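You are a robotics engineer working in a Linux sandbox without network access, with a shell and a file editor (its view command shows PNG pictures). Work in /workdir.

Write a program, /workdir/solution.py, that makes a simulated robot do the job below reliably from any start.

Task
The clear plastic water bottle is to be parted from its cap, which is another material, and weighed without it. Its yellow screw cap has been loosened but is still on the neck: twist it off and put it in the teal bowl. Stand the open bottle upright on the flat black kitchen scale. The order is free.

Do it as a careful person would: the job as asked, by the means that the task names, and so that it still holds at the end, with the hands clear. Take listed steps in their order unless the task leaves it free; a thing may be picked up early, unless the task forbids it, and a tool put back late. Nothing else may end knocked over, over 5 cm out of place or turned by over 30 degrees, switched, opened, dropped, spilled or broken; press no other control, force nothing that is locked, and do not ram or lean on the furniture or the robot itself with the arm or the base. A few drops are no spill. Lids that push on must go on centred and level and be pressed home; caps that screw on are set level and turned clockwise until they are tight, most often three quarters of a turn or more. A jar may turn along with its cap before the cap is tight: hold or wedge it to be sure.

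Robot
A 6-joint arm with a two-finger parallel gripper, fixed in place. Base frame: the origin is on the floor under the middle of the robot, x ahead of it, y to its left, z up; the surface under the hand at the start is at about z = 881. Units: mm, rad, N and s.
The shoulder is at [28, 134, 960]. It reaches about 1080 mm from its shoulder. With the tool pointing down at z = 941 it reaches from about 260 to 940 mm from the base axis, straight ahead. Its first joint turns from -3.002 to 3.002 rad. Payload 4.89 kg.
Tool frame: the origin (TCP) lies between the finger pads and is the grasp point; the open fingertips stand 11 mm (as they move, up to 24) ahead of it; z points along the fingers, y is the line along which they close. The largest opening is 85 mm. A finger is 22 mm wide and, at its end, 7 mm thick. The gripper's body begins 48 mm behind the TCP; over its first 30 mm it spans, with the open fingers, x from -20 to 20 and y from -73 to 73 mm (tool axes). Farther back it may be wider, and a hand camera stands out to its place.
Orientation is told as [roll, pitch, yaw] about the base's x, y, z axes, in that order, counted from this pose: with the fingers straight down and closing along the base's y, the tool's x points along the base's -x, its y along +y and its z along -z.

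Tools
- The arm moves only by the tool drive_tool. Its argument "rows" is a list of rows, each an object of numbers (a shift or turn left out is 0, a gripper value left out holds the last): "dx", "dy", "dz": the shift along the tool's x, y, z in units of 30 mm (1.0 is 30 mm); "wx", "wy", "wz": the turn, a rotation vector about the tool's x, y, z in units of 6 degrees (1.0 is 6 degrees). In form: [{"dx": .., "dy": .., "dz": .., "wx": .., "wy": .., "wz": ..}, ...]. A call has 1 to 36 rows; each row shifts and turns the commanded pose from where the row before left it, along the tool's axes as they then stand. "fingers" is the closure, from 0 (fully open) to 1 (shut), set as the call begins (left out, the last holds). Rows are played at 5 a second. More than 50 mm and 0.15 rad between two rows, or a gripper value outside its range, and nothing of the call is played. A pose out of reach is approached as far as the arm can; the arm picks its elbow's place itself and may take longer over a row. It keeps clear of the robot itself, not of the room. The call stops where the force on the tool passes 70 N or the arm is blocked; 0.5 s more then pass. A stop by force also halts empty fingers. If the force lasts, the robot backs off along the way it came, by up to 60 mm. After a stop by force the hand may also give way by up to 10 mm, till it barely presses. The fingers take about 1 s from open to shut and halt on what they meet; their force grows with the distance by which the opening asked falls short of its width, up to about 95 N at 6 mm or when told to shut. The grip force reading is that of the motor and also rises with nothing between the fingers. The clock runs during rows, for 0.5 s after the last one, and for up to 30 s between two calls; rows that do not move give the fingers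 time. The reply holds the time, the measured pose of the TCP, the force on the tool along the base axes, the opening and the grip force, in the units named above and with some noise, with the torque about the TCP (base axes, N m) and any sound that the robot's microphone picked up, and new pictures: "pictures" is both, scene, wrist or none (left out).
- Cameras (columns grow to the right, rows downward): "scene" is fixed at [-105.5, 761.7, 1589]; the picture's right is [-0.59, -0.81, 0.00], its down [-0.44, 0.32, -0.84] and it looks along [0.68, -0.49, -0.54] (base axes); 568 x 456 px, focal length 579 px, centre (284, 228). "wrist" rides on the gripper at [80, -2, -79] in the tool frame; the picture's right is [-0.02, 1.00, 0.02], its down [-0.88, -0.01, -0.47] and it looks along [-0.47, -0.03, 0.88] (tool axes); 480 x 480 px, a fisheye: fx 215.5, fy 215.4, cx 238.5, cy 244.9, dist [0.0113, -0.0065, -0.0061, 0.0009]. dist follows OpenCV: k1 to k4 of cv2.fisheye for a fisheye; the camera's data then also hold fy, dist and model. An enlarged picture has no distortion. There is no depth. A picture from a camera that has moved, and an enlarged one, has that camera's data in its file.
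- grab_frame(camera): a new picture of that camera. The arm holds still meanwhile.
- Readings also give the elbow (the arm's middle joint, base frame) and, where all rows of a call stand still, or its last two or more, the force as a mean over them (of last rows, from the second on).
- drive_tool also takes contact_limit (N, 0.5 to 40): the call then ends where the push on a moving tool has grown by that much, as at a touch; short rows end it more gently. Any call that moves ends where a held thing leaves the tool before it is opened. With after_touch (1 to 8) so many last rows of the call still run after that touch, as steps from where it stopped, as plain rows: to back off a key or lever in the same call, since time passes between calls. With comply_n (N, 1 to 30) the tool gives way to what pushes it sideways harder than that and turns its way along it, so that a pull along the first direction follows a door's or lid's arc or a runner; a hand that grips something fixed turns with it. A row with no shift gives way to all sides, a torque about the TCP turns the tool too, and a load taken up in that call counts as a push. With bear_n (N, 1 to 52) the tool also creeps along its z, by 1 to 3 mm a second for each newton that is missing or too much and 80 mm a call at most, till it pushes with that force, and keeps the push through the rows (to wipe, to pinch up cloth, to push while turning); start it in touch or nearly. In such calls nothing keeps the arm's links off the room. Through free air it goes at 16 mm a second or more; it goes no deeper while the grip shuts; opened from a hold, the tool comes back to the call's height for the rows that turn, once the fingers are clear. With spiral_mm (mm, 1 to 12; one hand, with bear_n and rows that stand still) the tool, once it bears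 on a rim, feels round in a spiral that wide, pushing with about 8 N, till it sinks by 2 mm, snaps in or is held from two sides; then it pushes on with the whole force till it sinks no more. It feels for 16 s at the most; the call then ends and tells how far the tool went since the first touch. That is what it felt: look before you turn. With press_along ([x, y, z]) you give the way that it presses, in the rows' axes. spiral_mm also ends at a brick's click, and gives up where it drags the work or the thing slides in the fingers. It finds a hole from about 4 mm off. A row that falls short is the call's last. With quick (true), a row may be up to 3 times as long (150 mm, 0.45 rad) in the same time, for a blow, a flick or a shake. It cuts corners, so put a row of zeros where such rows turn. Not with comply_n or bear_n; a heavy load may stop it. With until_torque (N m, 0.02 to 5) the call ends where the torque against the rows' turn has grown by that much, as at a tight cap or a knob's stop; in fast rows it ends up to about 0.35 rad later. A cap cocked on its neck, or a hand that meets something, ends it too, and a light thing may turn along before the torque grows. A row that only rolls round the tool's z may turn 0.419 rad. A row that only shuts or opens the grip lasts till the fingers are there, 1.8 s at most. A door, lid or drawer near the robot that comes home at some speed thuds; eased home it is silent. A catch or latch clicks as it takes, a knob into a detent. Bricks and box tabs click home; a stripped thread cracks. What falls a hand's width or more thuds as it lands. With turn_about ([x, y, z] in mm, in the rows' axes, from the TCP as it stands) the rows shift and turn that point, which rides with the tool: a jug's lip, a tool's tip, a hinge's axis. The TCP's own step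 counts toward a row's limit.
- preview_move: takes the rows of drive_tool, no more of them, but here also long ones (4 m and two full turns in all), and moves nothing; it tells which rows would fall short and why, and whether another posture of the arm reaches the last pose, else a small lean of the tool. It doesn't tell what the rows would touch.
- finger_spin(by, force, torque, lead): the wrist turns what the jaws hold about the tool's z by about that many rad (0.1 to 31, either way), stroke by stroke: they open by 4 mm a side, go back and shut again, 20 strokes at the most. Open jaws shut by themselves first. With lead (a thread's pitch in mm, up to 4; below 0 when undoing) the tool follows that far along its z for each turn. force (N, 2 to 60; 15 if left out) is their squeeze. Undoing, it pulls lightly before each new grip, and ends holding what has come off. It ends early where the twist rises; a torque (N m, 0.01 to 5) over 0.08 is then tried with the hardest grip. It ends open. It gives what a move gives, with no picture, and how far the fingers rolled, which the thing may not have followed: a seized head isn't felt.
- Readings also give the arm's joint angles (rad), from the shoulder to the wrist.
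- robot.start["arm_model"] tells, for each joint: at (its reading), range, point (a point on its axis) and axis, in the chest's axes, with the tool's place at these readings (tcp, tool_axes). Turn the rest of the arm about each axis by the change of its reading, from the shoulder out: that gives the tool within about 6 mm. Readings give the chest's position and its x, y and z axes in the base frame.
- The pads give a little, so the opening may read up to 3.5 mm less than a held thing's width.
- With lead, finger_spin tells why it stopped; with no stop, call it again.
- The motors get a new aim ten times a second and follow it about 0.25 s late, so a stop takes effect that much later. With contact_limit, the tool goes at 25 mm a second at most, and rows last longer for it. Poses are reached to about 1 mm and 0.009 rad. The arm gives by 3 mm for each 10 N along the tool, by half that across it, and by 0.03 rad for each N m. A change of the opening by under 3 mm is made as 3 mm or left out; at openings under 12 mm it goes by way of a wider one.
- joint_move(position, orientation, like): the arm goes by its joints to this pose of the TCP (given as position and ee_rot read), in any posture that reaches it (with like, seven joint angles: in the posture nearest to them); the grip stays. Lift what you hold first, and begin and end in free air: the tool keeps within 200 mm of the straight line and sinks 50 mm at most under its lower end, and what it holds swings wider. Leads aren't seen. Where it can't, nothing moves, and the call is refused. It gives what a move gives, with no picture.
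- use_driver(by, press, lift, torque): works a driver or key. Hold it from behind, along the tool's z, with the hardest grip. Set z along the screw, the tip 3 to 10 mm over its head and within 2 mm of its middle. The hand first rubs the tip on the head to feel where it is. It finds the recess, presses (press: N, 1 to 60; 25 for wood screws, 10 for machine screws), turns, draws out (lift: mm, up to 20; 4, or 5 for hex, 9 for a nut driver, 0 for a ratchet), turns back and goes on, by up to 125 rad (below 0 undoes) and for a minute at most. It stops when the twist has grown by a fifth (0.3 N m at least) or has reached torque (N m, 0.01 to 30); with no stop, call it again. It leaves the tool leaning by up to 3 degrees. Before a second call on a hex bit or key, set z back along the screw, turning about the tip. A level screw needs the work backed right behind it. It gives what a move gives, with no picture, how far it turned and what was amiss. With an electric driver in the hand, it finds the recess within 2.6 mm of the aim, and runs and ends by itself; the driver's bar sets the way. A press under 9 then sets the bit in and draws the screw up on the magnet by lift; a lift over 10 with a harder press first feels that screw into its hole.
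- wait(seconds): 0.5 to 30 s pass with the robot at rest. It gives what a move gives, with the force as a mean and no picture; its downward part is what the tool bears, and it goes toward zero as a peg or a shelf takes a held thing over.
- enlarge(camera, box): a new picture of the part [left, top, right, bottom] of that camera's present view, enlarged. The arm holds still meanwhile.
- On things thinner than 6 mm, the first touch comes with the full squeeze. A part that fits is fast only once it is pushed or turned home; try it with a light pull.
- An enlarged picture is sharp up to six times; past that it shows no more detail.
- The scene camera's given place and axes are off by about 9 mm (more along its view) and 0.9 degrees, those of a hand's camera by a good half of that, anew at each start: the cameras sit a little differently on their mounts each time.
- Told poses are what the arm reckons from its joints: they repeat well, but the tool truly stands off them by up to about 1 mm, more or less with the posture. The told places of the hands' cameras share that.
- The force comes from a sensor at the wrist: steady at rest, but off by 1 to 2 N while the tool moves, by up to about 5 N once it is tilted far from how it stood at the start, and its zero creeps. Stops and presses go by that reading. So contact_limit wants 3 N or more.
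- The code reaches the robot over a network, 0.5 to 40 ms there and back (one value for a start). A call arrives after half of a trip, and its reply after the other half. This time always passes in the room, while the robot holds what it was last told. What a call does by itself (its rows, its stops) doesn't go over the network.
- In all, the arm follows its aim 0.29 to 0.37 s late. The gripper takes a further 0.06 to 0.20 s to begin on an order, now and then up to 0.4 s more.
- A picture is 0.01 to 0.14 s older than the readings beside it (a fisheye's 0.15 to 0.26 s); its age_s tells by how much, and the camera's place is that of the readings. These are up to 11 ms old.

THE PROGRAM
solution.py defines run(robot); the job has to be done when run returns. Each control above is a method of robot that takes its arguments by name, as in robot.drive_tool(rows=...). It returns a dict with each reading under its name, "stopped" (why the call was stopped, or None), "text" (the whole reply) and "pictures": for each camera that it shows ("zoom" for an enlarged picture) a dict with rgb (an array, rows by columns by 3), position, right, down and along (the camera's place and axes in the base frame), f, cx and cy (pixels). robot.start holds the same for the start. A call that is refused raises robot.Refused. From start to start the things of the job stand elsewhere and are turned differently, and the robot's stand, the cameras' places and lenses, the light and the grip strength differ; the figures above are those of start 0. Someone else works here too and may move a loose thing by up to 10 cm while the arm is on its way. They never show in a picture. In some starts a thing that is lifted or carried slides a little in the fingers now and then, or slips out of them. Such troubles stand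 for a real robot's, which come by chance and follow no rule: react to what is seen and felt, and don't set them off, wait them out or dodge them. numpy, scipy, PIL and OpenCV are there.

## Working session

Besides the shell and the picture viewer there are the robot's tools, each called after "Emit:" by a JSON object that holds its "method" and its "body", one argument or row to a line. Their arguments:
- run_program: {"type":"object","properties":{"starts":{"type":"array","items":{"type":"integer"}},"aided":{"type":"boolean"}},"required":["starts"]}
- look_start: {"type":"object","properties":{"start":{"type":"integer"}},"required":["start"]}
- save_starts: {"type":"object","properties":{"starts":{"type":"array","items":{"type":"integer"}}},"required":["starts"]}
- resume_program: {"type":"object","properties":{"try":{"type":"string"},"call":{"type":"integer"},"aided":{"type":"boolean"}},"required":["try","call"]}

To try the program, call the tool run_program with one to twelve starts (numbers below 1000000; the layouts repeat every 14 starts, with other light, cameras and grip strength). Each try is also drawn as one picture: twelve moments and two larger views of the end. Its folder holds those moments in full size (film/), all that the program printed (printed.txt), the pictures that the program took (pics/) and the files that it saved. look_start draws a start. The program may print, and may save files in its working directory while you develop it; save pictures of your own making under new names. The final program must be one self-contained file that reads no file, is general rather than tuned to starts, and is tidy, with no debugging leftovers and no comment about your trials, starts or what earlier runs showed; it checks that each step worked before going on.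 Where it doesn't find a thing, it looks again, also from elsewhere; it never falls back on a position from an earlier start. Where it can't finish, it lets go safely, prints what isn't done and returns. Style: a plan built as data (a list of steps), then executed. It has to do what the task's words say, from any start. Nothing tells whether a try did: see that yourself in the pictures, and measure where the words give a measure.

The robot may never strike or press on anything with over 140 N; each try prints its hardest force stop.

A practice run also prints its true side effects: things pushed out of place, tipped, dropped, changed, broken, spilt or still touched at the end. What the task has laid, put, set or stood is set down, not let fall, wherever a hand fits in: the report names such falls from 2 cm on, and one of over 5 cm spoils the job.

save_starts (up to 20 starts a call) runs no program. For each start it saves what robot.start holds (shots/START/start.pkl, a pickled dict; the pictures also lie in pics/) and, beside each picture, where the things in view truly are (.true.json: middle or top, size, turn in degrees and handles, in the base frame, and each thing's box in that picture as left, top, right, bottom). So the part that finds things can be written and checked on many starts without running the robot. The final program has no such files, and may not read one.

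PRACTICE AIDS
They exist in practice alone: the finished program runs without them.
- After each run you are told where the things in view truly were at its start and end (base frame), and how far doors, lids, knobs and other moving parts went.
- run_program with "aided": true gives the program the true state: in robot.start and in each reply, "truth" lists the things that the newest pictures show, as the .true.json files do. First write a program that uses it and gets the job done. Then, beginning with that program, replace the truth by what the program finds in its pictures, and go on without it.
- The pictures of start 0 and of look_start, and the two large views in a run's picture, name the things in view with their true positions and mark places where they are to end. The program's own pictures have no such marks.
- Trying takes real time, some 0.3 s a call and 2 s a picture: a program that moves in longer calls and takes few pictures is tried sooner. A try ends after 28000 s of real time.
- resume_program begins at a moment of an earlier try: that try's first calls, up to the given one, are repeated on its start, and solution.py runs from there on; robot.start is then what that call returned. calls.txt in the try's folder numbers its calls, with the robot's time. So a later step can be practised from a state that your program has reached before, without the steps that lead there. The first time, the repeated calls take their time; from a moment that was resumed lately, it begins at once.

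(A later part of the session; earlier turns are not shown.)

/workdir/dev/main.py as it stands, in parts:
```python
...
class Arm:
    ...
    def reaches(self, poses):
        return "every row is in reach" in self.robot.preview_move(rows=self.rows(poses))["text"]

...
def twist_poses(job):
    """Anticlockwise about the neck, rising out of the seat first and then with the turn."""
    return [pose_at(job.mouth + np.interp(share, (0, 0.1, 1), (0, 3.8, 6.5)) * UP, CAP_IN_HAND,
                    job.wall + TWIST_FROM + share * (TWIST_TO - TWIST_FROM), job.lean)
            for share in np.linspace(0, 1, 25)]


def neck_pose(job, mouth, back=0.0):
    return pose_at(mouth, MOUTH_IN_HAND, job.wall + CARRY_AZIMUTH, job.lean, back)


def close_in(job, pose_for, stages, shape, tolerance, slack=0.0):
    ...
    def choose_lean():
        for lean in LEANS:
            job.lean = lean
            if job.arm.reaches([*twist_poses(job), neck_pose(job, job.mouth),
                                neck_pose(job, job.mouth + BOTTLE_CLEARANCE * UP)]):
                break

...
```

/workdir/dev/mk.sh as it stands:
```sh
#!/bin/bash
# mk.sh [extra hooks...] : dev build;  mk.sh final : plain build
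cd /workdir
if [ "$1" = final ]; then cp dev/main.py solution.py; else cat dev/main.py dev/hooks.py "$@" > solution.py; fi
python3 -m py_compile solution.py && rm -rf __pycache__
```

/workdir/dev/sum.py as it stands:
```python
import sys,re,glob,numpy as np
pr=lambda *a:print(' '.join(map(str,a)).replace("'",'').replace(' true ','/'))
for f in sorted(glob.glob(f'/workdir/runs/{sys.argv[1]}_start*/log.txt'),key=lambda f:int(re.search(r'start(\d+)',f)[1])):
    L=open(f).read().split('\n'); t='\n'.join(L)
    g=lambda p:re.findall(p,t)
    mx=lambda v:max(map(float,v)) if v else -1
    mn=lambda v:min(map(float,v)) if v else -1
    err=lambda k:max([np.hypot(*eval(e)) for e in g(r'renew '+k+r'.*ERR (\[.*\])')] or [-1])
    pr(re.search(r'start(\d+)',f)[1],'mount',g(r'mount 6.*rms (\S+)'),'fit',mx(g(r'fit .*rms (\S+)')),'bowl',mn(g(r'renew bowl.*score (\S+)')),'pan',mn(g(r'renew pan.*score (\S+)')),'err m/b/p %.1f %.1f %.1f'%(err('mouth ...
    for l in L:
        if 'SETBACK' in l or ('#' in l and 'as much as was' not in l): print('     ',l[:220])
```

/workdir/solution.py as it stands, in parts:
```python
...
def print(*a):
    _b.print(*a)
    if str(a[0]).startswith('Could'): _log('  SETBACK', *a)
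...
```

Emit:
{"method": "run_program", "body": {
  "starts": [107,120],
  "aided": true
}}

```text
start 107: the program ran to its end; ended at 137 s after 125 calls; force stops 0; side effects: none; picture: runs/029_start107/film.png
truly, at the start (base frame, mm): lid middle [712.0, 555.0, 1088.0], turned -55.0 degrees; bead bowl middle [476.0, 403.0, 895.0], turned -172.0 degrees; water bottle middle [712.0, 555.0, 981.0], turned -55.0 degrees; kitchen scale pan top [570.0, 158.0, 893.0], turned -91.0 degrees; stapler arm middle [474.0, 17.0, 916.0], turned to -0.0 degrees (shut 0.0, open 9.0); stapler middle [472.0, 18.0, 891.0], turned -6.0 degrees; kitchen scale tare button middle [465.0, 105.0, 894.0], slid to -0.0 (shut 0.0, open 2.0)
truly, at the end (base frame, mm): lid middle [471.0, 405.0, 888.0], turned -20.0 degrees; bead bowl middle [476.0, 403.0, 895.0], turned -172.0 degrees; water bottle middle [571.0, 158.0, 999.0], turned -41.0 degrees; kitchen scale pan top [570.0, 158.0, 893.0], turned -91.0 degrees; jar lid middle [665.0, 352.0, 959.0], turned -45.0 degrees; water glass middle [507.0, 595.0, 922.0], turned -4.0 degrees; bead jar middle [665.0, 352.0, 919.0], turned -45.0 degrees; kitchen scale middle [552.0, 158.0, 884.0], turned -91.0 degrees; kitchen scale tare button middle [465.0, 105.0, 894.0], slid to -0.0 (shut 0.0, open 2.0)
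truly, parts that move: stapler arm turns from 0 (shut) to 9 (open) degrees: -0 at the start, -0 to -0 on the way, -0 at the end; kitchen scale tare button slides from 0 (shut) to 2 (open) mm: -0 at the start, -0 to -0 on the way, -0 at the end; left supply cupboard door turns from 0 (shut) to 108 (open) degrees: 0 at the start, 0 to 0 on the way, 0 at the end; hole punch lever turns from 0 (shut) to 16 (open) degrees: -0 at the start, -0 to -0 on the way, -0 at the end
Could not lift the bottle by its neck: it has slid in the fingers.
The cap is in the bowl.
The bottle is on the scale.

start 120: the program ran to its end; ended at 113 s after 98 calls; force stops 0; side effects: none; picture: runs/029_start120/film.png
truly, at the start (base frame, mm): lid middle [664.0, 602.0, 1090.0], turned 126.0 degrees; bead bowl middle [417.0, 383.0, 898.0], turned 119.0 degrees; water bottle middle [664.0, 602.0, 984.0], turned 126.0 degrees; kitchen scale pan top [598.0, 194.0, 895.0], turned -80.0 degrees; kitchen scale tare button middle [506.0, 121.0, 897.0], slid to -0.0 (shut 0.0, open 2.0); stapler arm middle [456.0, -1.0, 919.0], turned to -0.0 degrees (shut 0.0, open 9.0); kitchen scale middle [580.0, 191.0, 886.0], turned -80.0 degrees; stapler middle [455.0, -1.0, 894.0], turned -13.0 degrees; jar lid middle [615.0, 382.0, 961.0], turned -107.0 degrees; hole punch lever middle [674.0, -35.0, 935.0], turned to -0.0 degrees (shut 0.0, open 16.0); bead jar middle [615.0, 382.0, 921.0], turned -107.0 degrees
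truly, at the end (base frame, mm): lid middle [410.0, 382.0, 891.0], turned 173.0 degrees; bead bowl middle [417.0, 383.0, 898.0], turned 119.0 degrees; water bottle middle [591.0, 193.0, 1002.0], turned 133.0 degrees; kitchen scale pan top [598.0, 194.0, 895.0], turned -80.0 degrees; jar lid middle [615.0, 382.0, 961.0], turned -107.0 degrees; bead jar middle [615.0, 382.0, 921.0], turned -107.0 degrees; water glass middle [540.0, 559.0, 925.0], turned 9.0 degrees; kitchen scale middle [580.0, 191.0, 886.0], turned -80.0 degrees; kitchen scale tare button middle [506.0, 121.0, 897.0], slid to -0.0 (shut 0.0, open 2.0)
truly, parts that move: kitchen scale tare button slides from 0 (shut) to 2 (open) mm: -0 at the start, -0 to -0 on the way, -0 at the end; stapler arm turns from 0 (shut) to 9 (open) degrees: -0 at the start, -0 to -0 on the way, -0 at the end; hole punch lever turns from 0 (shut) to 16 (open) degrees: -0 at the start, -0 to -0 on the way, -0 at the end; left supply cupboard door turns from 0 (shut) to 108 (open) degrees: 0 at the start, 0 to 0 on the way, 0 at the end
The cap is in the bowl.
The bottle is on the scale.
```

```bash
cd /workdir && python3 dev/sum.py 029 | cut -c1-330
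```

```text
107 mount [0.25] fit 0.97 bowl 0.84 pan 0.9 err m/b/p 2.2 3.1 1.8 lean 35.0 grip [31.2 23.9, 26.8 75.4, 26.8 75.6] W [0.8, -6.7, 1.3, -6.3, -1.5] band 0.54 0.06 sag [0.5/1.0, 25.0/24.2, 0.0/1.0, 0.5/2.0, -0.5/1.0]
        # 36 drive_tool [676.9, 579.3, 1144.5] [-0.2, -0.2, -1.3] 56.4 None ['out of reach, approached as far as the arm can: row 1 (row 1: joint 3 at its end (1 is at ']
        SETBACK Could not lift the bottle by its neck: it has slid in the fingers.
120 mount [0.14] fit 0.34 bowl 0.8 pan 0.91 err m/b/p 2.7 3.4 7.0 lean 35.0 grip [31.1 18.9, 27.3 24.9] W [0.2, -5.2, -0.5] band 0.57 -0.01 sag [-0.5/-0.2, 0.0/0.8, 0.5/0.8, 0.0/0.8]
```

```bash
cd /workdir && python3 - <<'EOF'
s=open('dev/main.py').read()
def rep(a,b,n=1):
    global s
    assert s.count(a)==n,(s.count(a),a)
    s=s.replace(a,b)
rep('''            if job.arm.reaches([*twist_poses(job), neck_pose(job, job.mouth),
''','''            if job.arm.reaches([pose_for(stages[0] + 12), pose_for(0), *twist_poses(job),
''')
open('dev/main.py','w').write(s)
import ast,re
t=ast.parse(s)
names=[n.name for n in ast.walk(t) if isinstance(n,(ast.FunctionDef,ast.ClassDef))]+[x.id for n in t.body if isinstance(n,ast.Assign) for x in ast.walk(n.targets[0]) if isinstance(x,ast.Name)]
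print('unused:',[n for n in names if len(re.findall(r'\b'+n+r'\b',s))<2])
EOF
dev/mk.sh final; wc -l solution.py; grep -n -i 'truth\|open(\|start\b\|debug' solution.py; cp solution.py dev/final_v1.py
```

```text
unused: []
876 solution.py
384:        self.reading = robot.start
385:        self.position, self.axes = pose_of(robot.start)
390:        for (start, axes), (end, end_axes) in zip([(self.position, self.axes), *poses], poses):
391:            shift = axes.T @ (end - start) / 30
```

Emit:
{"method": "run_program", "body": {
  "starts": [1000,1001,1002,1003,1004,1005,1006,1007,1008,1009,1010,1011]
}}

```text
start 1000: the program ran to its end; ended at 113 s after 98 calls; force stops 0; side effects: none; picture: runs/030_start1000/film.png
truly, at the start (base frame, mm): lid middle [601.0, 558.0, 1084.0], turned 17.0 degrees; bead bowl middle [444.0, 323.0, 892.0], turned -98.0 degrees; water bottle middle [601.0, 558.0, 978.0], turned 17.0 degrees; kitchen scale pan top [569.0, 116.0, 889.0], turned -80.0 degrees; stapler arm middle [418.0, -64.0, 912.0], turned to -0.0 degrees (shut 0.0, open 9.0)
truly, at the end (base frame, mm): lid middle [439.0, 325.0, 885.0], turned 51.0 degrees; bead bowl middle [444.0, 323.0, 892.0], turned -98.0 degrees; water bottle middle [564.0, 113.0, 996.0], turned 24.0 degrees; kitchen scale pan top [569.0, 116.0, 889.0], turned -80.0 degrees; jar lid middle [664.0, 389.0, 955.0], turned -143.0 degrees; water glass middle [490.0, 525.0, 919.0], turned 25.0 degrees; bead jar middle [664.0, 389.0, 915.0], turned -143.0 degrees; kitchen scale middle [551.0, 112.0, 880.0], turned -80.0 degrees; kitchen scale tare button middle [476.0, 43.0, 890.0], slid to -0.0 (shut 0.0, open 2.0)
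truly, parts that move: stapler arm turns from 0 (shut) to 9 (open) degrees: -0 at the start, -0 to -0 on the way, -0 at the end; kitchen scale tare button slides from 0 (shut) to 2 (open) mm: -0 at the start, -0 to -0 on the way, -0 at the end; left supply cupboard door turns from 0 (shut) to 108 (open) degrees: 0 at the start, 0 to 0 on the way, 0 at the end; hole punch lever turns from 0 (shut) to 16 (open) degrees: -0 at the start, -0 to -0 on the way, -0 at the end
The cap is in the bowl.
The bottle is on the scale.

start 1001: the program ran to its end; ended at 115 s after 106 calls; force stops 0; side effects: none; picture: runs/030_start1001/film.png
truly, at the start (base frame, mm): lid middle [445.0, 675.0, 1093.0], turned 18.0 degrees; bead bowl middle [361.0, 424.0, 901.0], turned 123.0 degrees; water bottle middle [445.0, 675.0, 987.0], turned 18.0 degrees; kitchen scale pan top [535.0, 224.0, 898.0], turned -96.0 degrees
truly, at the end (base frame, mm): lid middle [354.0, 422.0, 894.0], turned 69.0 degrees; bead bowl middle [361.0, 424.0, 901.0], turned 123.0 degrees; water bottle middle [529.0, 223.0, 1005.0], turned 23.0 degrees; kitchen scale pan top [535.0, 224.0, 898.0], turned -96.0 degrees; water glass middle [435.0, 555.0, 928.0], turned 28.0 degrees; jar lid middle [618.0, 463.0, 964.0], turned -108.0 degrees; bead jar middle [618.0, 463.0, 924.0], turned -108.0 degrees; kitchen scale tare button middle [425.0, 181.0, 899.0], slid to -0.0 (shut 0.0, open 2.0); kitchen scale middle [517.0, 226.0, 889.0], turned -96.0 degrees
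truly, parts that move: kitchen scale tare button slides from 0 (shut) to 2 (open) mm: -0 at the start, -0 to -0 on the way, -0 at the end; left supply cupboard door turns from 0 (shut) to 108 (open) degrees: 0 at the start, 0 to 0 on the way, 0 at the end; stapler arm turns from 0 (shut) to 9 (open) degrees: -0 at the start, -0 to -0 on the way, -0 at the end; hole punch lever turns from 0 (shut) to 16 (open) degrees: -0 at the start, -0 to -0 on the way, -0 at the end
The cap is in the bowl.
The bottle is on the scale.

start 1002: the program ran to its end; ended at 113 s after 101 calls; force stops 0; side effects: none; picture: runs/030_start1002/film.png
truly, at the start (base frame, mm): lid middle [664.0, 602.0, 1090.0], turned 126.0 degrees; bead bowl middle [417.0, 383.0, 898.0], turned 119.0 degrees; water bottle middle [664.0, 602.0, 984.0], turned 126.0 degrees; kitchen scale pan top [598.0, 194.0, 895.0], turned -80.0 degrees
truly, at the end (base frame, mm): lid middle [404.0, 387.0, 891.0], turned 145.0 degrees; bead bowl middle [417.0, 383.0, 898.0], turned 119.0 degrees; water bottle middle [592.0, 195.0, 1002.0], turned 132.0 degrees; kitchen scale pan top [598.0, 194.0, 895.0], turned -80.0 degrees; jar lid middle [615.0, 382.0, 961.0], turned -107.0 degrees; bead jar middle [615.0, 382.0, 921.0], turned -107.0 degrees; water glass middle [540.0, 559.0, 925.0], turned 9.0 degrees; kitchen scale middle [580.0, 191.0, 886.0], turned -80.0 degrees; kitchen scale tare button middle [506.0, 121.0, 897.0], slid to -0.0 (shut 0.0, open 2.0)
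truly, parts that move: kitchen scale tare button slides from 0 (shut) to 2 (open) mm: -0 at the start, -0 to -0 on the way, -0 at the end; stapler arm turns from 0 (shut) to 9 (open) degrees: -0 at the start, -0 to -0 on the way, -0 at the end; left supply cupboard door turns from 0 (shut) to 108 (open) degrees: 0 at the start, 0 to 0 on the way, 0 at the end; hole punch lever turns from 0 (shut) to 16 (open) degrees: -0 at the start, -0 to -0 on the way, -0 at the end
The cap is in the bowl.
The bottle is on the scale.

start 1003: the program ran to its end; ended at 112 s after 101 calls; force stops 0; side effects: none; picture: runs/030_start1003/film.png
truly, at the start (base frame, mm): lid middle [712.0, 556.0, 1088.0], turned -54.0 degrees; bead bowl middle [476.0, 403.0, 895.0], turned -172.0 degrees; water bottle middle [712.0, 556.0, 981.0], turned -54.0 degrees; kitchen scale pan top [570.0, 158.0, 893.0], turned -91.0 degrees
truly, at the end (base frame, mm): lid middle [463.0, 404.0, 888.0], turned -24.0 degrees; bead bowl middle [476.0, 403.0, 895.0], turned -172.0 degrees; water bottle middle [566.0, 160.0, 999.0], turned -42.0 degrees; kitchen scale pan top [570.0, 158.0, 893.0], turned -91.0 degrees; jar lid middle [664.0, 352.0, 959.0], turned -45.0 degrees; water glass middle [507.0, 595.0, 922.0], turned -4.0 degrees; bead jar middle [664.0, 352.0, 919.0], turned -45.0 degrees; kitchen scale middle [552.0, 158.0, 884.0], turned -91.0 degrees; kitchen scale tare button middle [465.0, 105.0, 894.0], slid to -0.0 (shut 0.0, open 2.0)
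truly, parts that move: kitchen scale tare button slides from 0 (shut) to 2 (open) mm: -0 at the start, -0 to -0 on the way, -0 at the end; stapler arm turns from 0 (shut) to 9 (open) degrees: -0 at the start, -0 to -0 on the way, -0 at the end; left supply cupboard door turns from 0 (shut) to 108 (open) degrees: 0 at the start, 0 to 0 on the way, 0 at the end; hole punch lever turns from 0 (shut) to 16 (open) degrees: -0 at the start, -0 to -0 on the way, -0 at the end
The cap is in the bowl.
The bottle is on the scale.

start 1004: the program ran to its end; ended at 141 s after 126 calls; force stops 0; side effects: none; picture: runs/030_start1004/film.png
truly, at the start (base frame, mm): lid middle [853.0, -93.0, 1098.0], turned -139.0 degrees; bead bowl middle [548.0, 11.0, 906.0], turned -13.0 degrees; water bottle middle [853.0, -93.0, 992.0], turned -139.0 degrees; kitchen scale pan top [510.0, -246.0, 903.0], turned -145.0 degrees; hole punch lever middle [382.0, -420.0, 943.0], turned to -0.0 degrees (shut 0.0, open 16.0); stapler arm middle [343.0, -276.0, 926.0], turned to -0.0 degrees (shut 0.0, open 9.0); stapler middle [343.0, -275.0, 901.0], turned -73.0 degrees; kitchen scale tare button middle [406.0, -192.0, 904.0], slid to -0.0 (shut 0.0, open 2.0); hole punch middle [382.0, -431.0, 904.0], turned -179.0 degrees
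truly, at the end (base frame, mm): lid middle [537.0, 20.0, 899.0], turned -96.0 degrees; bead bowl middle [548.0, 11.0, 906.0], turned -13.0 degrees; water bottle middle [508.0, -243.0, 1010.0], turned -138.0 degrees; kitchen scale pan top [510.0, -246.0, 903.0], turned -145.0 degrees; jar lid middle [654.0, -98.0, 969.0], turned -77.0 degrees; water glass middle [679.0, 93.0, 933.0], turned -92.0 degrees; bead jar middle [654.0, -98.0, 929.0], turned -77.0 degrees; kitchen scale tare button middle [406.0, -192.0, 904.0], slid to -0.0 (shut 0.0, open 2.0); kitchen scale middle [500.0, -232.0, 894.0], turned -145.0 degrees; stapler arm middle [343.0, -276.0, 926.0], turned to -0.0 degrees (shut 0.0, open 9.0)
truly, parts that move: hole punch lever turns from 0 (shut) to 16 (open) degrees: -0 at the start, -0 to -0 on the way, -0 at the end; stapler arm turns from 0 (shut) to 9 (open) degrees: -0 at the start, -0 to -0 on the way, -0 at the end; kitchen scale tare button slides from 0 (shut) to 2 (open) mm: -0 at the start, -0 to -0 on the way, -0 at the end; left supply cupboard door turns from 0 (shut) to 108 (open) degrees: 0 at the start, 0 to 0 on the way, 0 at the end
Could not lift the bottle by its neck: it has slid in the fingers.
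The cap is in the bowl.
The bottle is on the scale.

start 1005: the program ran to its end; ended at 113 s after 98 calls; force stops 0; side effects: none; picture: runs/030_start1005/film.png
truly, at the start (base frame, mm): lid middle [483.0, 614.0, 1097.0], turned 113.0 degrees; bead bowl middle [325.0, 359.0, 904.0], turned 153.0 degrees; water bottle middle [483.0, 614.0, 990.0], turned 113.0 degrees; kitchen scale pan top [479.0, 210.0, 902.0], turned -75.0 degrees
truly, at the end (base frame, mm): lid middle [314.0, 360.0, 897.0], turned 148.0 degrees; bead bowl middle [325.0, 359.0, 904.0], turned 153.0 degrees; water bottle middle [477.0, 209.0, 1008.0], turned 120.0 degrees; kitchen scale pan top [479.0, 210.0, 902.0], turned -75.0 degrees; jar lid middle [516.0, 379.0, 968.0], turned -110.0 degrees; bead jar middle [516.0, 379.0, 928.0], turned -110.0 degrees; water glass middle [339.0, 588.0, 931.0], turned -50.0 degrees; kitchen scale middle [462.0, 205.0, 893.0], turned -75.0 degrees; kitchen scale tare button middle [393.0, 130.0, 903.0], slid to -0.0 (shut 0.0, open 2.0); stapler arm middle [399.0, 24.0, 925.0], turned to -0.0 degrees (shut 0.0, open 9.0); stapler middle [397.0, 23.0, 900.0], turned 30.0 degrees
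truly, parts that move: kitchen scale tare button slides from 0 (shut) to 2 (open) mm: -0 at the start, -0 to -0 on the way, -0 at the end; stapler arm turns from 0 (shut) to 9 (open) degrees: -0 at the start, -0 to -0 on the way, -0 at the end; left supply cupboard door turns from 0 (shut) to 108 (open) degrees: 0 at the start, 0 to 0 on the way, 0 at the end; hole punch lever turns from 0 (shut) to 16 (open) degrees: -0 at the start, -0 to -0 on the way, -0 at the end
The cap is in the bowl.
The bottle is on the scale.

start 1006: the program ran to its end; ended at 112 s after 98 calls; force stops 0; side effects: none; picture: runs/030_start1006/film.png
truly, at the start (base frame, mm): lid middle [678.0, 437.0, 1097.0], turned 2.0 degrees; bead bowl middle [469.0, 327.0, 904.0], turned -7.0 degrees; water bottle middle [678.0, 437.0, 990.0], turned 2.0 degrees; kitchen scale pan top [556.0, 144.0, 902.0], turned -83.0 degrees; stapler arm middle [421.0, -60.0, 925.0], turned to -0.0 degrees (shut 0.0, open 9.0); stapler middle [420.0, -61.0, 900.0], turned 50.0 degrees; kitchen scale tare button middle [460.0, 76.0, 903.0], slid to -0.0 (shut 0.0, open 2.0)
truly, at the end (base frame, mm): lid middle [456.0, 326.0, 897.0], turned 52.0 degrees; bead bowl middle [469.0, 327.0, 904.0], turned -7.0 degrees; water bottle middle [551.0, 144.0, 1008.0], turned 9.0 degrees; kitchen scale pan top [556.0, 144.0, 902.0], turned -83.0 degrees; jar lid middle [668.0, 354.0, 968.0], turned -52.0 degrees; water glass middle [521.0, 482.0, 931.0], turned 7.0 degrees; bead jar middle [668.0, 354.0, 928.0], turned -52.0 degrees; kitchen scale middle [538.0, 141.0, 893.0], turned -83.0 degrees; kitchen scale tare button middle [460.0, 76.0, 903.0], slid to -0.0 (shut 0.0,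 open 2.0)
truly, parts that move: stapler arm turns from 0 (shut) to 9 (open) degrees: -0 at the start, -0 to -0 on the way, -0 at the end; kitchen scale tare button slides from 0 (shut) to 2 (open) mm: -0 at the start, -0 to -0 on the way, -0 at the end; left supply cupboard door turns from 0 (shut) to 108 (open) degrees: 0 at the start, 0 to 0 on the way, 0 at the end; hole punch lever turns from 0 (shut) to 16 (open) degrees: -0 at the start, -0 to -0 on the way, -0 at the end
The cap is in the bowl.
The bottle is on the scale.

start 1007: the program ran to its end; ended at 109 s after 98 calls; force stops 0; side effects: none; picture: runs/030_start1007/film.png
truly, at the start (base frame, mm): lid middle [579.0, 448.0, 1096.0], turned 18.0 degrees; bead bowl middle [500.0, 298.0, 904.0], turned 146.0 degrees; water bottle middle [579.0, 448.0, 990.0], turned 18.0 degrees; kitchen scale pan top [545.0, 130.0, 901.0], turned -99.0 degrees; stapler arm middle [436.0, -19.0, 924.0], turned to -0.0 degrees (shut 0.0, open 9.0); kitchen scale tare button middle [434.0, 92.0, 902.0], slid to -0.0 (shut 0.0, open 2.0); kitchen scale middle [528.0, 133.0, 892.0], turned -99.0 degrees; stapler middle [435.0, -18.0, 899.0], turned -46.0 degrees; hole punch lever middle [642.0, -99.0, 941.0], turned to -0.0 degrees (shut 0.0, open 16.0); hole punch middle [652.0, -100.0, 902.0], turned -100.0 degrees
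truly, at the end (base frame, mm): lid middle [488.0, 299.0, 897.0], turned 65.0 degrees; bead bowl middle [500.0, 298.0, 904.0], turned 146.0 degrees; water bottle middle [542.0, 129.0, 1008.0], turned 25.0 degrees; kitchen scale pan top [545.0, 130.0, 901.0], turned -99.0 degrees; jar lid middle [649.0, 363.0, 967.0], turned -84.0 degrees; bead jar middle [649.0, 363.0, 927.0], turned -84.0 degrees; kitchen scale middle [528.0, 133.0, 892.0], turned -99.0 degrees; kitchen scale tare button middle [434.0, 92.0, 902.0], slid to -0.0 (shut 0.0, open 2.0); water glass middle [482.0, 547.0, 931.0], turned -53.0 degrees; stapler arm middle [436.0, -19.0, 924.0], turned to -0.0 degrees (shut 0.0, open 9.0); stapler middle [435.0, -18.0, 899.0], turned -46.0 degrees
truly, parts that move: stapler arm turns from 0 (shut) to 9 (open) degrees: -0 at the start, -0 to -0 on the way, -0 at the end; kitchen scale tare button slides from 0 (shut) to 2 (open) mm: -0 at the start, -0 to -0 on the way, -0 at the end; hole punch lever turns from 0 (shut) to 16 (open) degrees: -0 at the start, -0 to -0 on the way, -0 at the end; left supply cupboard door turns from 0 (shut) to 108 (open) degrees: 0 at the start, 0 to 0 on the way, 0 at the end
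The cap is in the bowl.
The bottle is on the scale.

start 1008: the program ran to its end; ended at 113 s after 101 calls; force stops 0; side effects: none; picture: runs/030_start1008/film.png
truly, at the start (base frame, mm): lid middle [622.0, 581.0, 1094.0], turned -92.0 degrees; bead bowl middle [410.0, 343.0, 901.0], turned 119.0 degrees; water bottle middle [622.0, 581.0, 987.0], turned -92.0 degrees; kitchen scale pan top [551.0, 139.0, 899.0], turned -106.0 degrees
truly, at the end (base frame, mm): lid middle [399.0, 342.0, 894.0], turned -50.0 degrees; bead bowl middle [410.0, 343.0, 901.0], turned 119.0 degrees; water bottle middle [549.0, 139.0, 1005.0], turned -87.0 degrees; kitchen scale pan top [551.0, 139.0, 899.0], turned -106.0 degrees; jar lid middle [578.0, 374.0, 965.0], turned -38.0 degrees; water glass middle [464.0, 504.0, 928.0], turned -6.0 degrees; bead jar middle [578.0, 374.0, 925.0], turned -38.0 degrees; kitchen scale tare button middle [436.0, 115.0, 900.0], slid to -0.0 (shut 0.0, open 2.0); kitchen scale middle [534.0, 144.0, 890.0], turned -106.0 degrees
truly, parts that move: kitchen scale tare button slides from 0 (shut) to 2 (open) mm: -0 at the start, -0 to -0 on the way, -0 at the end; left supply cupboard door turns from 0 (shut) to 108 (open) degrees: 0 at the start, 0 to 0 on the way, 0 at the end; stapler arm turns from 0 (shut) to 9 (open) degrees: -0 at the start, -0 to -0 on the way, -0 at the end; hole punch lever turns from 0 (shut) to 16 (open) degrees: -0 at the start, -0 to -0 on the way, -0 at the end
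The cap is in the bowl.
The bottle is on the scale.

start 1009: the program ran to its end; ended at 110 s after 98 calls; force stops 0; side effects: none; picture: runs/030_start1009/film.png
truly, at the start (base frame, mm): lid middle [665.0, 509.0, 1092.0], turned 148.0 degrees; bead bowl middle [391.0, 364.0, 900.0], turned -168.0 degrees; water bottle middle [665.0, 509.0, 985.0], turned 148.0 degrees; kitchen scale pan top [505.0, 168.0, 897.0], turned -77.0 degrees; stapler arm middle [440.0, -39.0, 920.0], turned to -0.0 degrees (shut 0.0, open 9.0); kitchen scale tare button middle [416.0, 91.0, 898.0], slid to -0.0 (shut 0.0, open 2.0); stapler middle [439.0, -39.0, 895.0], turned -24.0 degrees
truly, at the end (base frame, mm): lid middle [381.0, 365.0, 892.0], turned -176.0 degrees; bead bowl middle [391.0, 364.0, 900.0], turned -168.0 degrees; water bottle middle [501.0, 169.0, 1003.0], turned 155.0 degrees; jar lid middle [516.0, 366.0, 963.0], turned -97.0 degrees; bead jar middle [516.0, 366.0, 923.0], turned -97.0 degrees; water glass middle [439.0, 500.0, 927.0], turned 45.0 degrees; kitchen scale middle [487.0, 164.0, 888.0], turned -77.0 degrees; kitchen scale tare button middle [416.0, 91.0, 898.0], slid to -0.0 (shut 0.0, open 2.0)
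truly, parts that move: stapler arm turns from 0 (shut) to 9 (open) degrees: -0 at the start, -0 to -0 on the way, -0 at the end; kitchen scale tare button slides from 0 (shut) to 2 (open) mm: -0 at the start, -0 to -0 on the way, -0 at the end; left supply cupboard door turns from 0 (shut) to 108 (open) degrees: 0 at the start, 0 to 0 on the way, 0 at the end; hole punch lever turns from 0 (shut) to 16 (open) degrees: -0 at the start, -0 to -0 on the way, -0 at the end
The cap is in the bowl.
The bottle is on the scale.

start 1010: the program ran to its end; ended at 142 s after 124 calls; force stops 0; side effects: none; picture: runs/030_start1010/film.png
truly, at the start (base frame, mm): lid middle [729.0, 431.0, 1095.0], turned -76.0 degrees; bead bowl middle [535.0, 348.0, 903.0], turned -77.0 degrees; water bottle middle [729.0, 431.0, 989.0], turned -76.0 degrees; kitchen scale pan top [541.0, 145.0, 900.0], turned -101.0 degrees; stapler arm middle [450.0, -7.0, 923.0], turned to -0.0 degrees (shut 0.0, open 9.0); stapler middle [448.0, -7.0, 898.0], turned -2.0 degrees; cleaning rag middle [514.0, -239.0, 894.0], its own corners [[504.0, -218.0, 885.0], [565.0, -165.0, 912.0], [616.0, -338.0, 885.0], [414.0, -337.0, 886.0]], 47% lying open; hole punch lever middle [659.0, -35.0, 940.0], turned to -0.0 degrees (shut 0.0, open 16.0); kitchen scale tare button middle [428.0, 112.0, 901.0], slid to -0.0 (shut 0.0, open 2.0); hole punch middle [666.0, -27.0, 901.0], turned -41.0 degrees
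truly, at the end (base frame, mm): lid middle [528.0, 347.0, 896.0], turned -27.0 degrees; bead bowl middle [535.0, 348.0, 903.0], turned -77.0 degrees; water bottle middle [539.0, 145.0, 1007.0], turned -70.0 degrees; jar lid middle [691.0, 349.0, 966.0], turned -115.0 degrees; water glass middle [486.0, 490.0, 930.0], turned -27.0 degrees; bead jar middle [691.0, 349.0, 926.0], turned -115.0 degrees; kitchen scale middle [523.0, 149.0, 891.0], turned -101.0 degrees; kitchen scale tare button middle [428.0, 112.0, 901.0], slid to -0.0 (shut 0.0, open 2.0); stapler arm middle [450.0, -7.0, 923.0], turned to -0.0 degrees (shut 0.0, open 9.0)
truly, parts that move: stapler arm turns from 0 (shut) to 9 (open) degrees: -0 at the start, -0 to -0 on the way, -0 at the end; hole punch lever turns from 0 (shut) to 16 (open) degrees: -0 at the start, -0 to -0 on the way, -0 at the end; kitchen scale tare button slides from 0 (shut) to 2 (open) mm: -0 at the start, -0 to -0 on the way, -0 at the end; left supply cupboard door turns from 0 (shut) to 108 (open) degrees: 0 at the start, 0 to 0 on the way, 0 at the end
Could not lift the bottle by its neck: it has slid in the fingers.
The cap is in the bowl.
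The bottle is on the scale.

start 1011: the program ran to its end; ended at 155 s after 146 calls; force stops 0; side effects: none; picture: runs/030_start1011/film.png
truly, at the start (base frame, mm): lid middle [510.0, 586.0, 1098.0], turned -90.0 degrees; bead bowl middle [386.0, 371.0, 906.0], turned -173.0 degrees; water bottle middle [510.0, 586.0, 992.0], turned -90.0 degrees; kitchen scale pan top [485.0, 197.0, 903.0], turned -71.0 degrees; hole punch lever middle [578.0, 12.0, 943.0], turned to -0.0 degrees (shut 0.0, open 16.0); stapler arm middle [374.0, -10.0, 927.0], turned to -0.0 degrees (shut 0.0, open 9.0); kitchen scale tare button middle [405.0, 111.0, 904.0], slid to -0.0 (shut 0.0, open 2.0); hole punch middle [587.0, 17.0, 904.0], turned -60.0 degrees; stapler middle [372.0, -10.0, 901.0], turned 5.0 degrees; kitchen scale middle [468.0, 191.0, 894.0], turned -71.0 degrees; cleaning rag middle [518.0, -200.0, 897.0], its own corners [[505.0, -181.0, 888.0], [558.0, -119.0, 915.0], [633.0, -284.0, 888.0], [433.0, -312.0, 889.0]], 47% lying open
truly, at the end (base frame, mm): lid middle [378.0, 371.0, 899.0], turned -51.0 degrees; bead bowl middle [386.0, 371.0, 906.0], turned -173.0 degrees; water bottle middle [488.0, 198.0, 1010.0], turned -86.0 degrees; kitchen scale pan top [485.0, 197.0, 903.0], turned -71.0 degrees; jar lid middle [553.0, 489.0, 969.0], turned -115.0 degrees; water glass middle [363.0, 531.0, 933.0], turned 3.0 degrees; bead jar middle [553.0, 489.0, 929.0], turned -115.0 degrees; kitchen scale middle [468.0, 191.0, 894.0], turned -71.0 degrees; kitchen scale tare button middle [405.0, 111.0, 904.0], slid to -0.0 (shut 0.0, open 2.0)
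truly, parts that move: hole punch lever turns from 0 (shut) to 16 (open) degrees: -0 at the start, -0 to -0 on the way, -0 at the end; stapler arm turns from 0 (shut) to 9 (open) degrees: -0 at the start, -0 to -0 on the way, -0 at the end; kitchen scale tare button slides from 0 (shut) to 2 (open) mm: -0 at the start, -0 to -0 on the way, -0 at the end; left supply cupboard door turns from 0 (shut) to 108 (open) degrees: 0 at the start, 0 to 0 on the way, 0 at the end
Could not lift the bottle by its neck: it slipped out of the fingers.
Could not lift the bottle by its neck: it has slid in the fingers.
The cap is in the bowl.
The bottle is on the scale.
```

```bash
cd /workdir; cmp solution.py dev/final_v1.py && echo same; wc -l solution.py; ls runs | tail -15
```

```text
same
876 solution.py
028_start111
029_start107
029_start120
030_start1000
030_start1001
030_start1002
030_start1003
030_start1004
030_start1005
030_start1006
030_start1007
030_start1008
030_start1009
030_start1010
030_start1011
```

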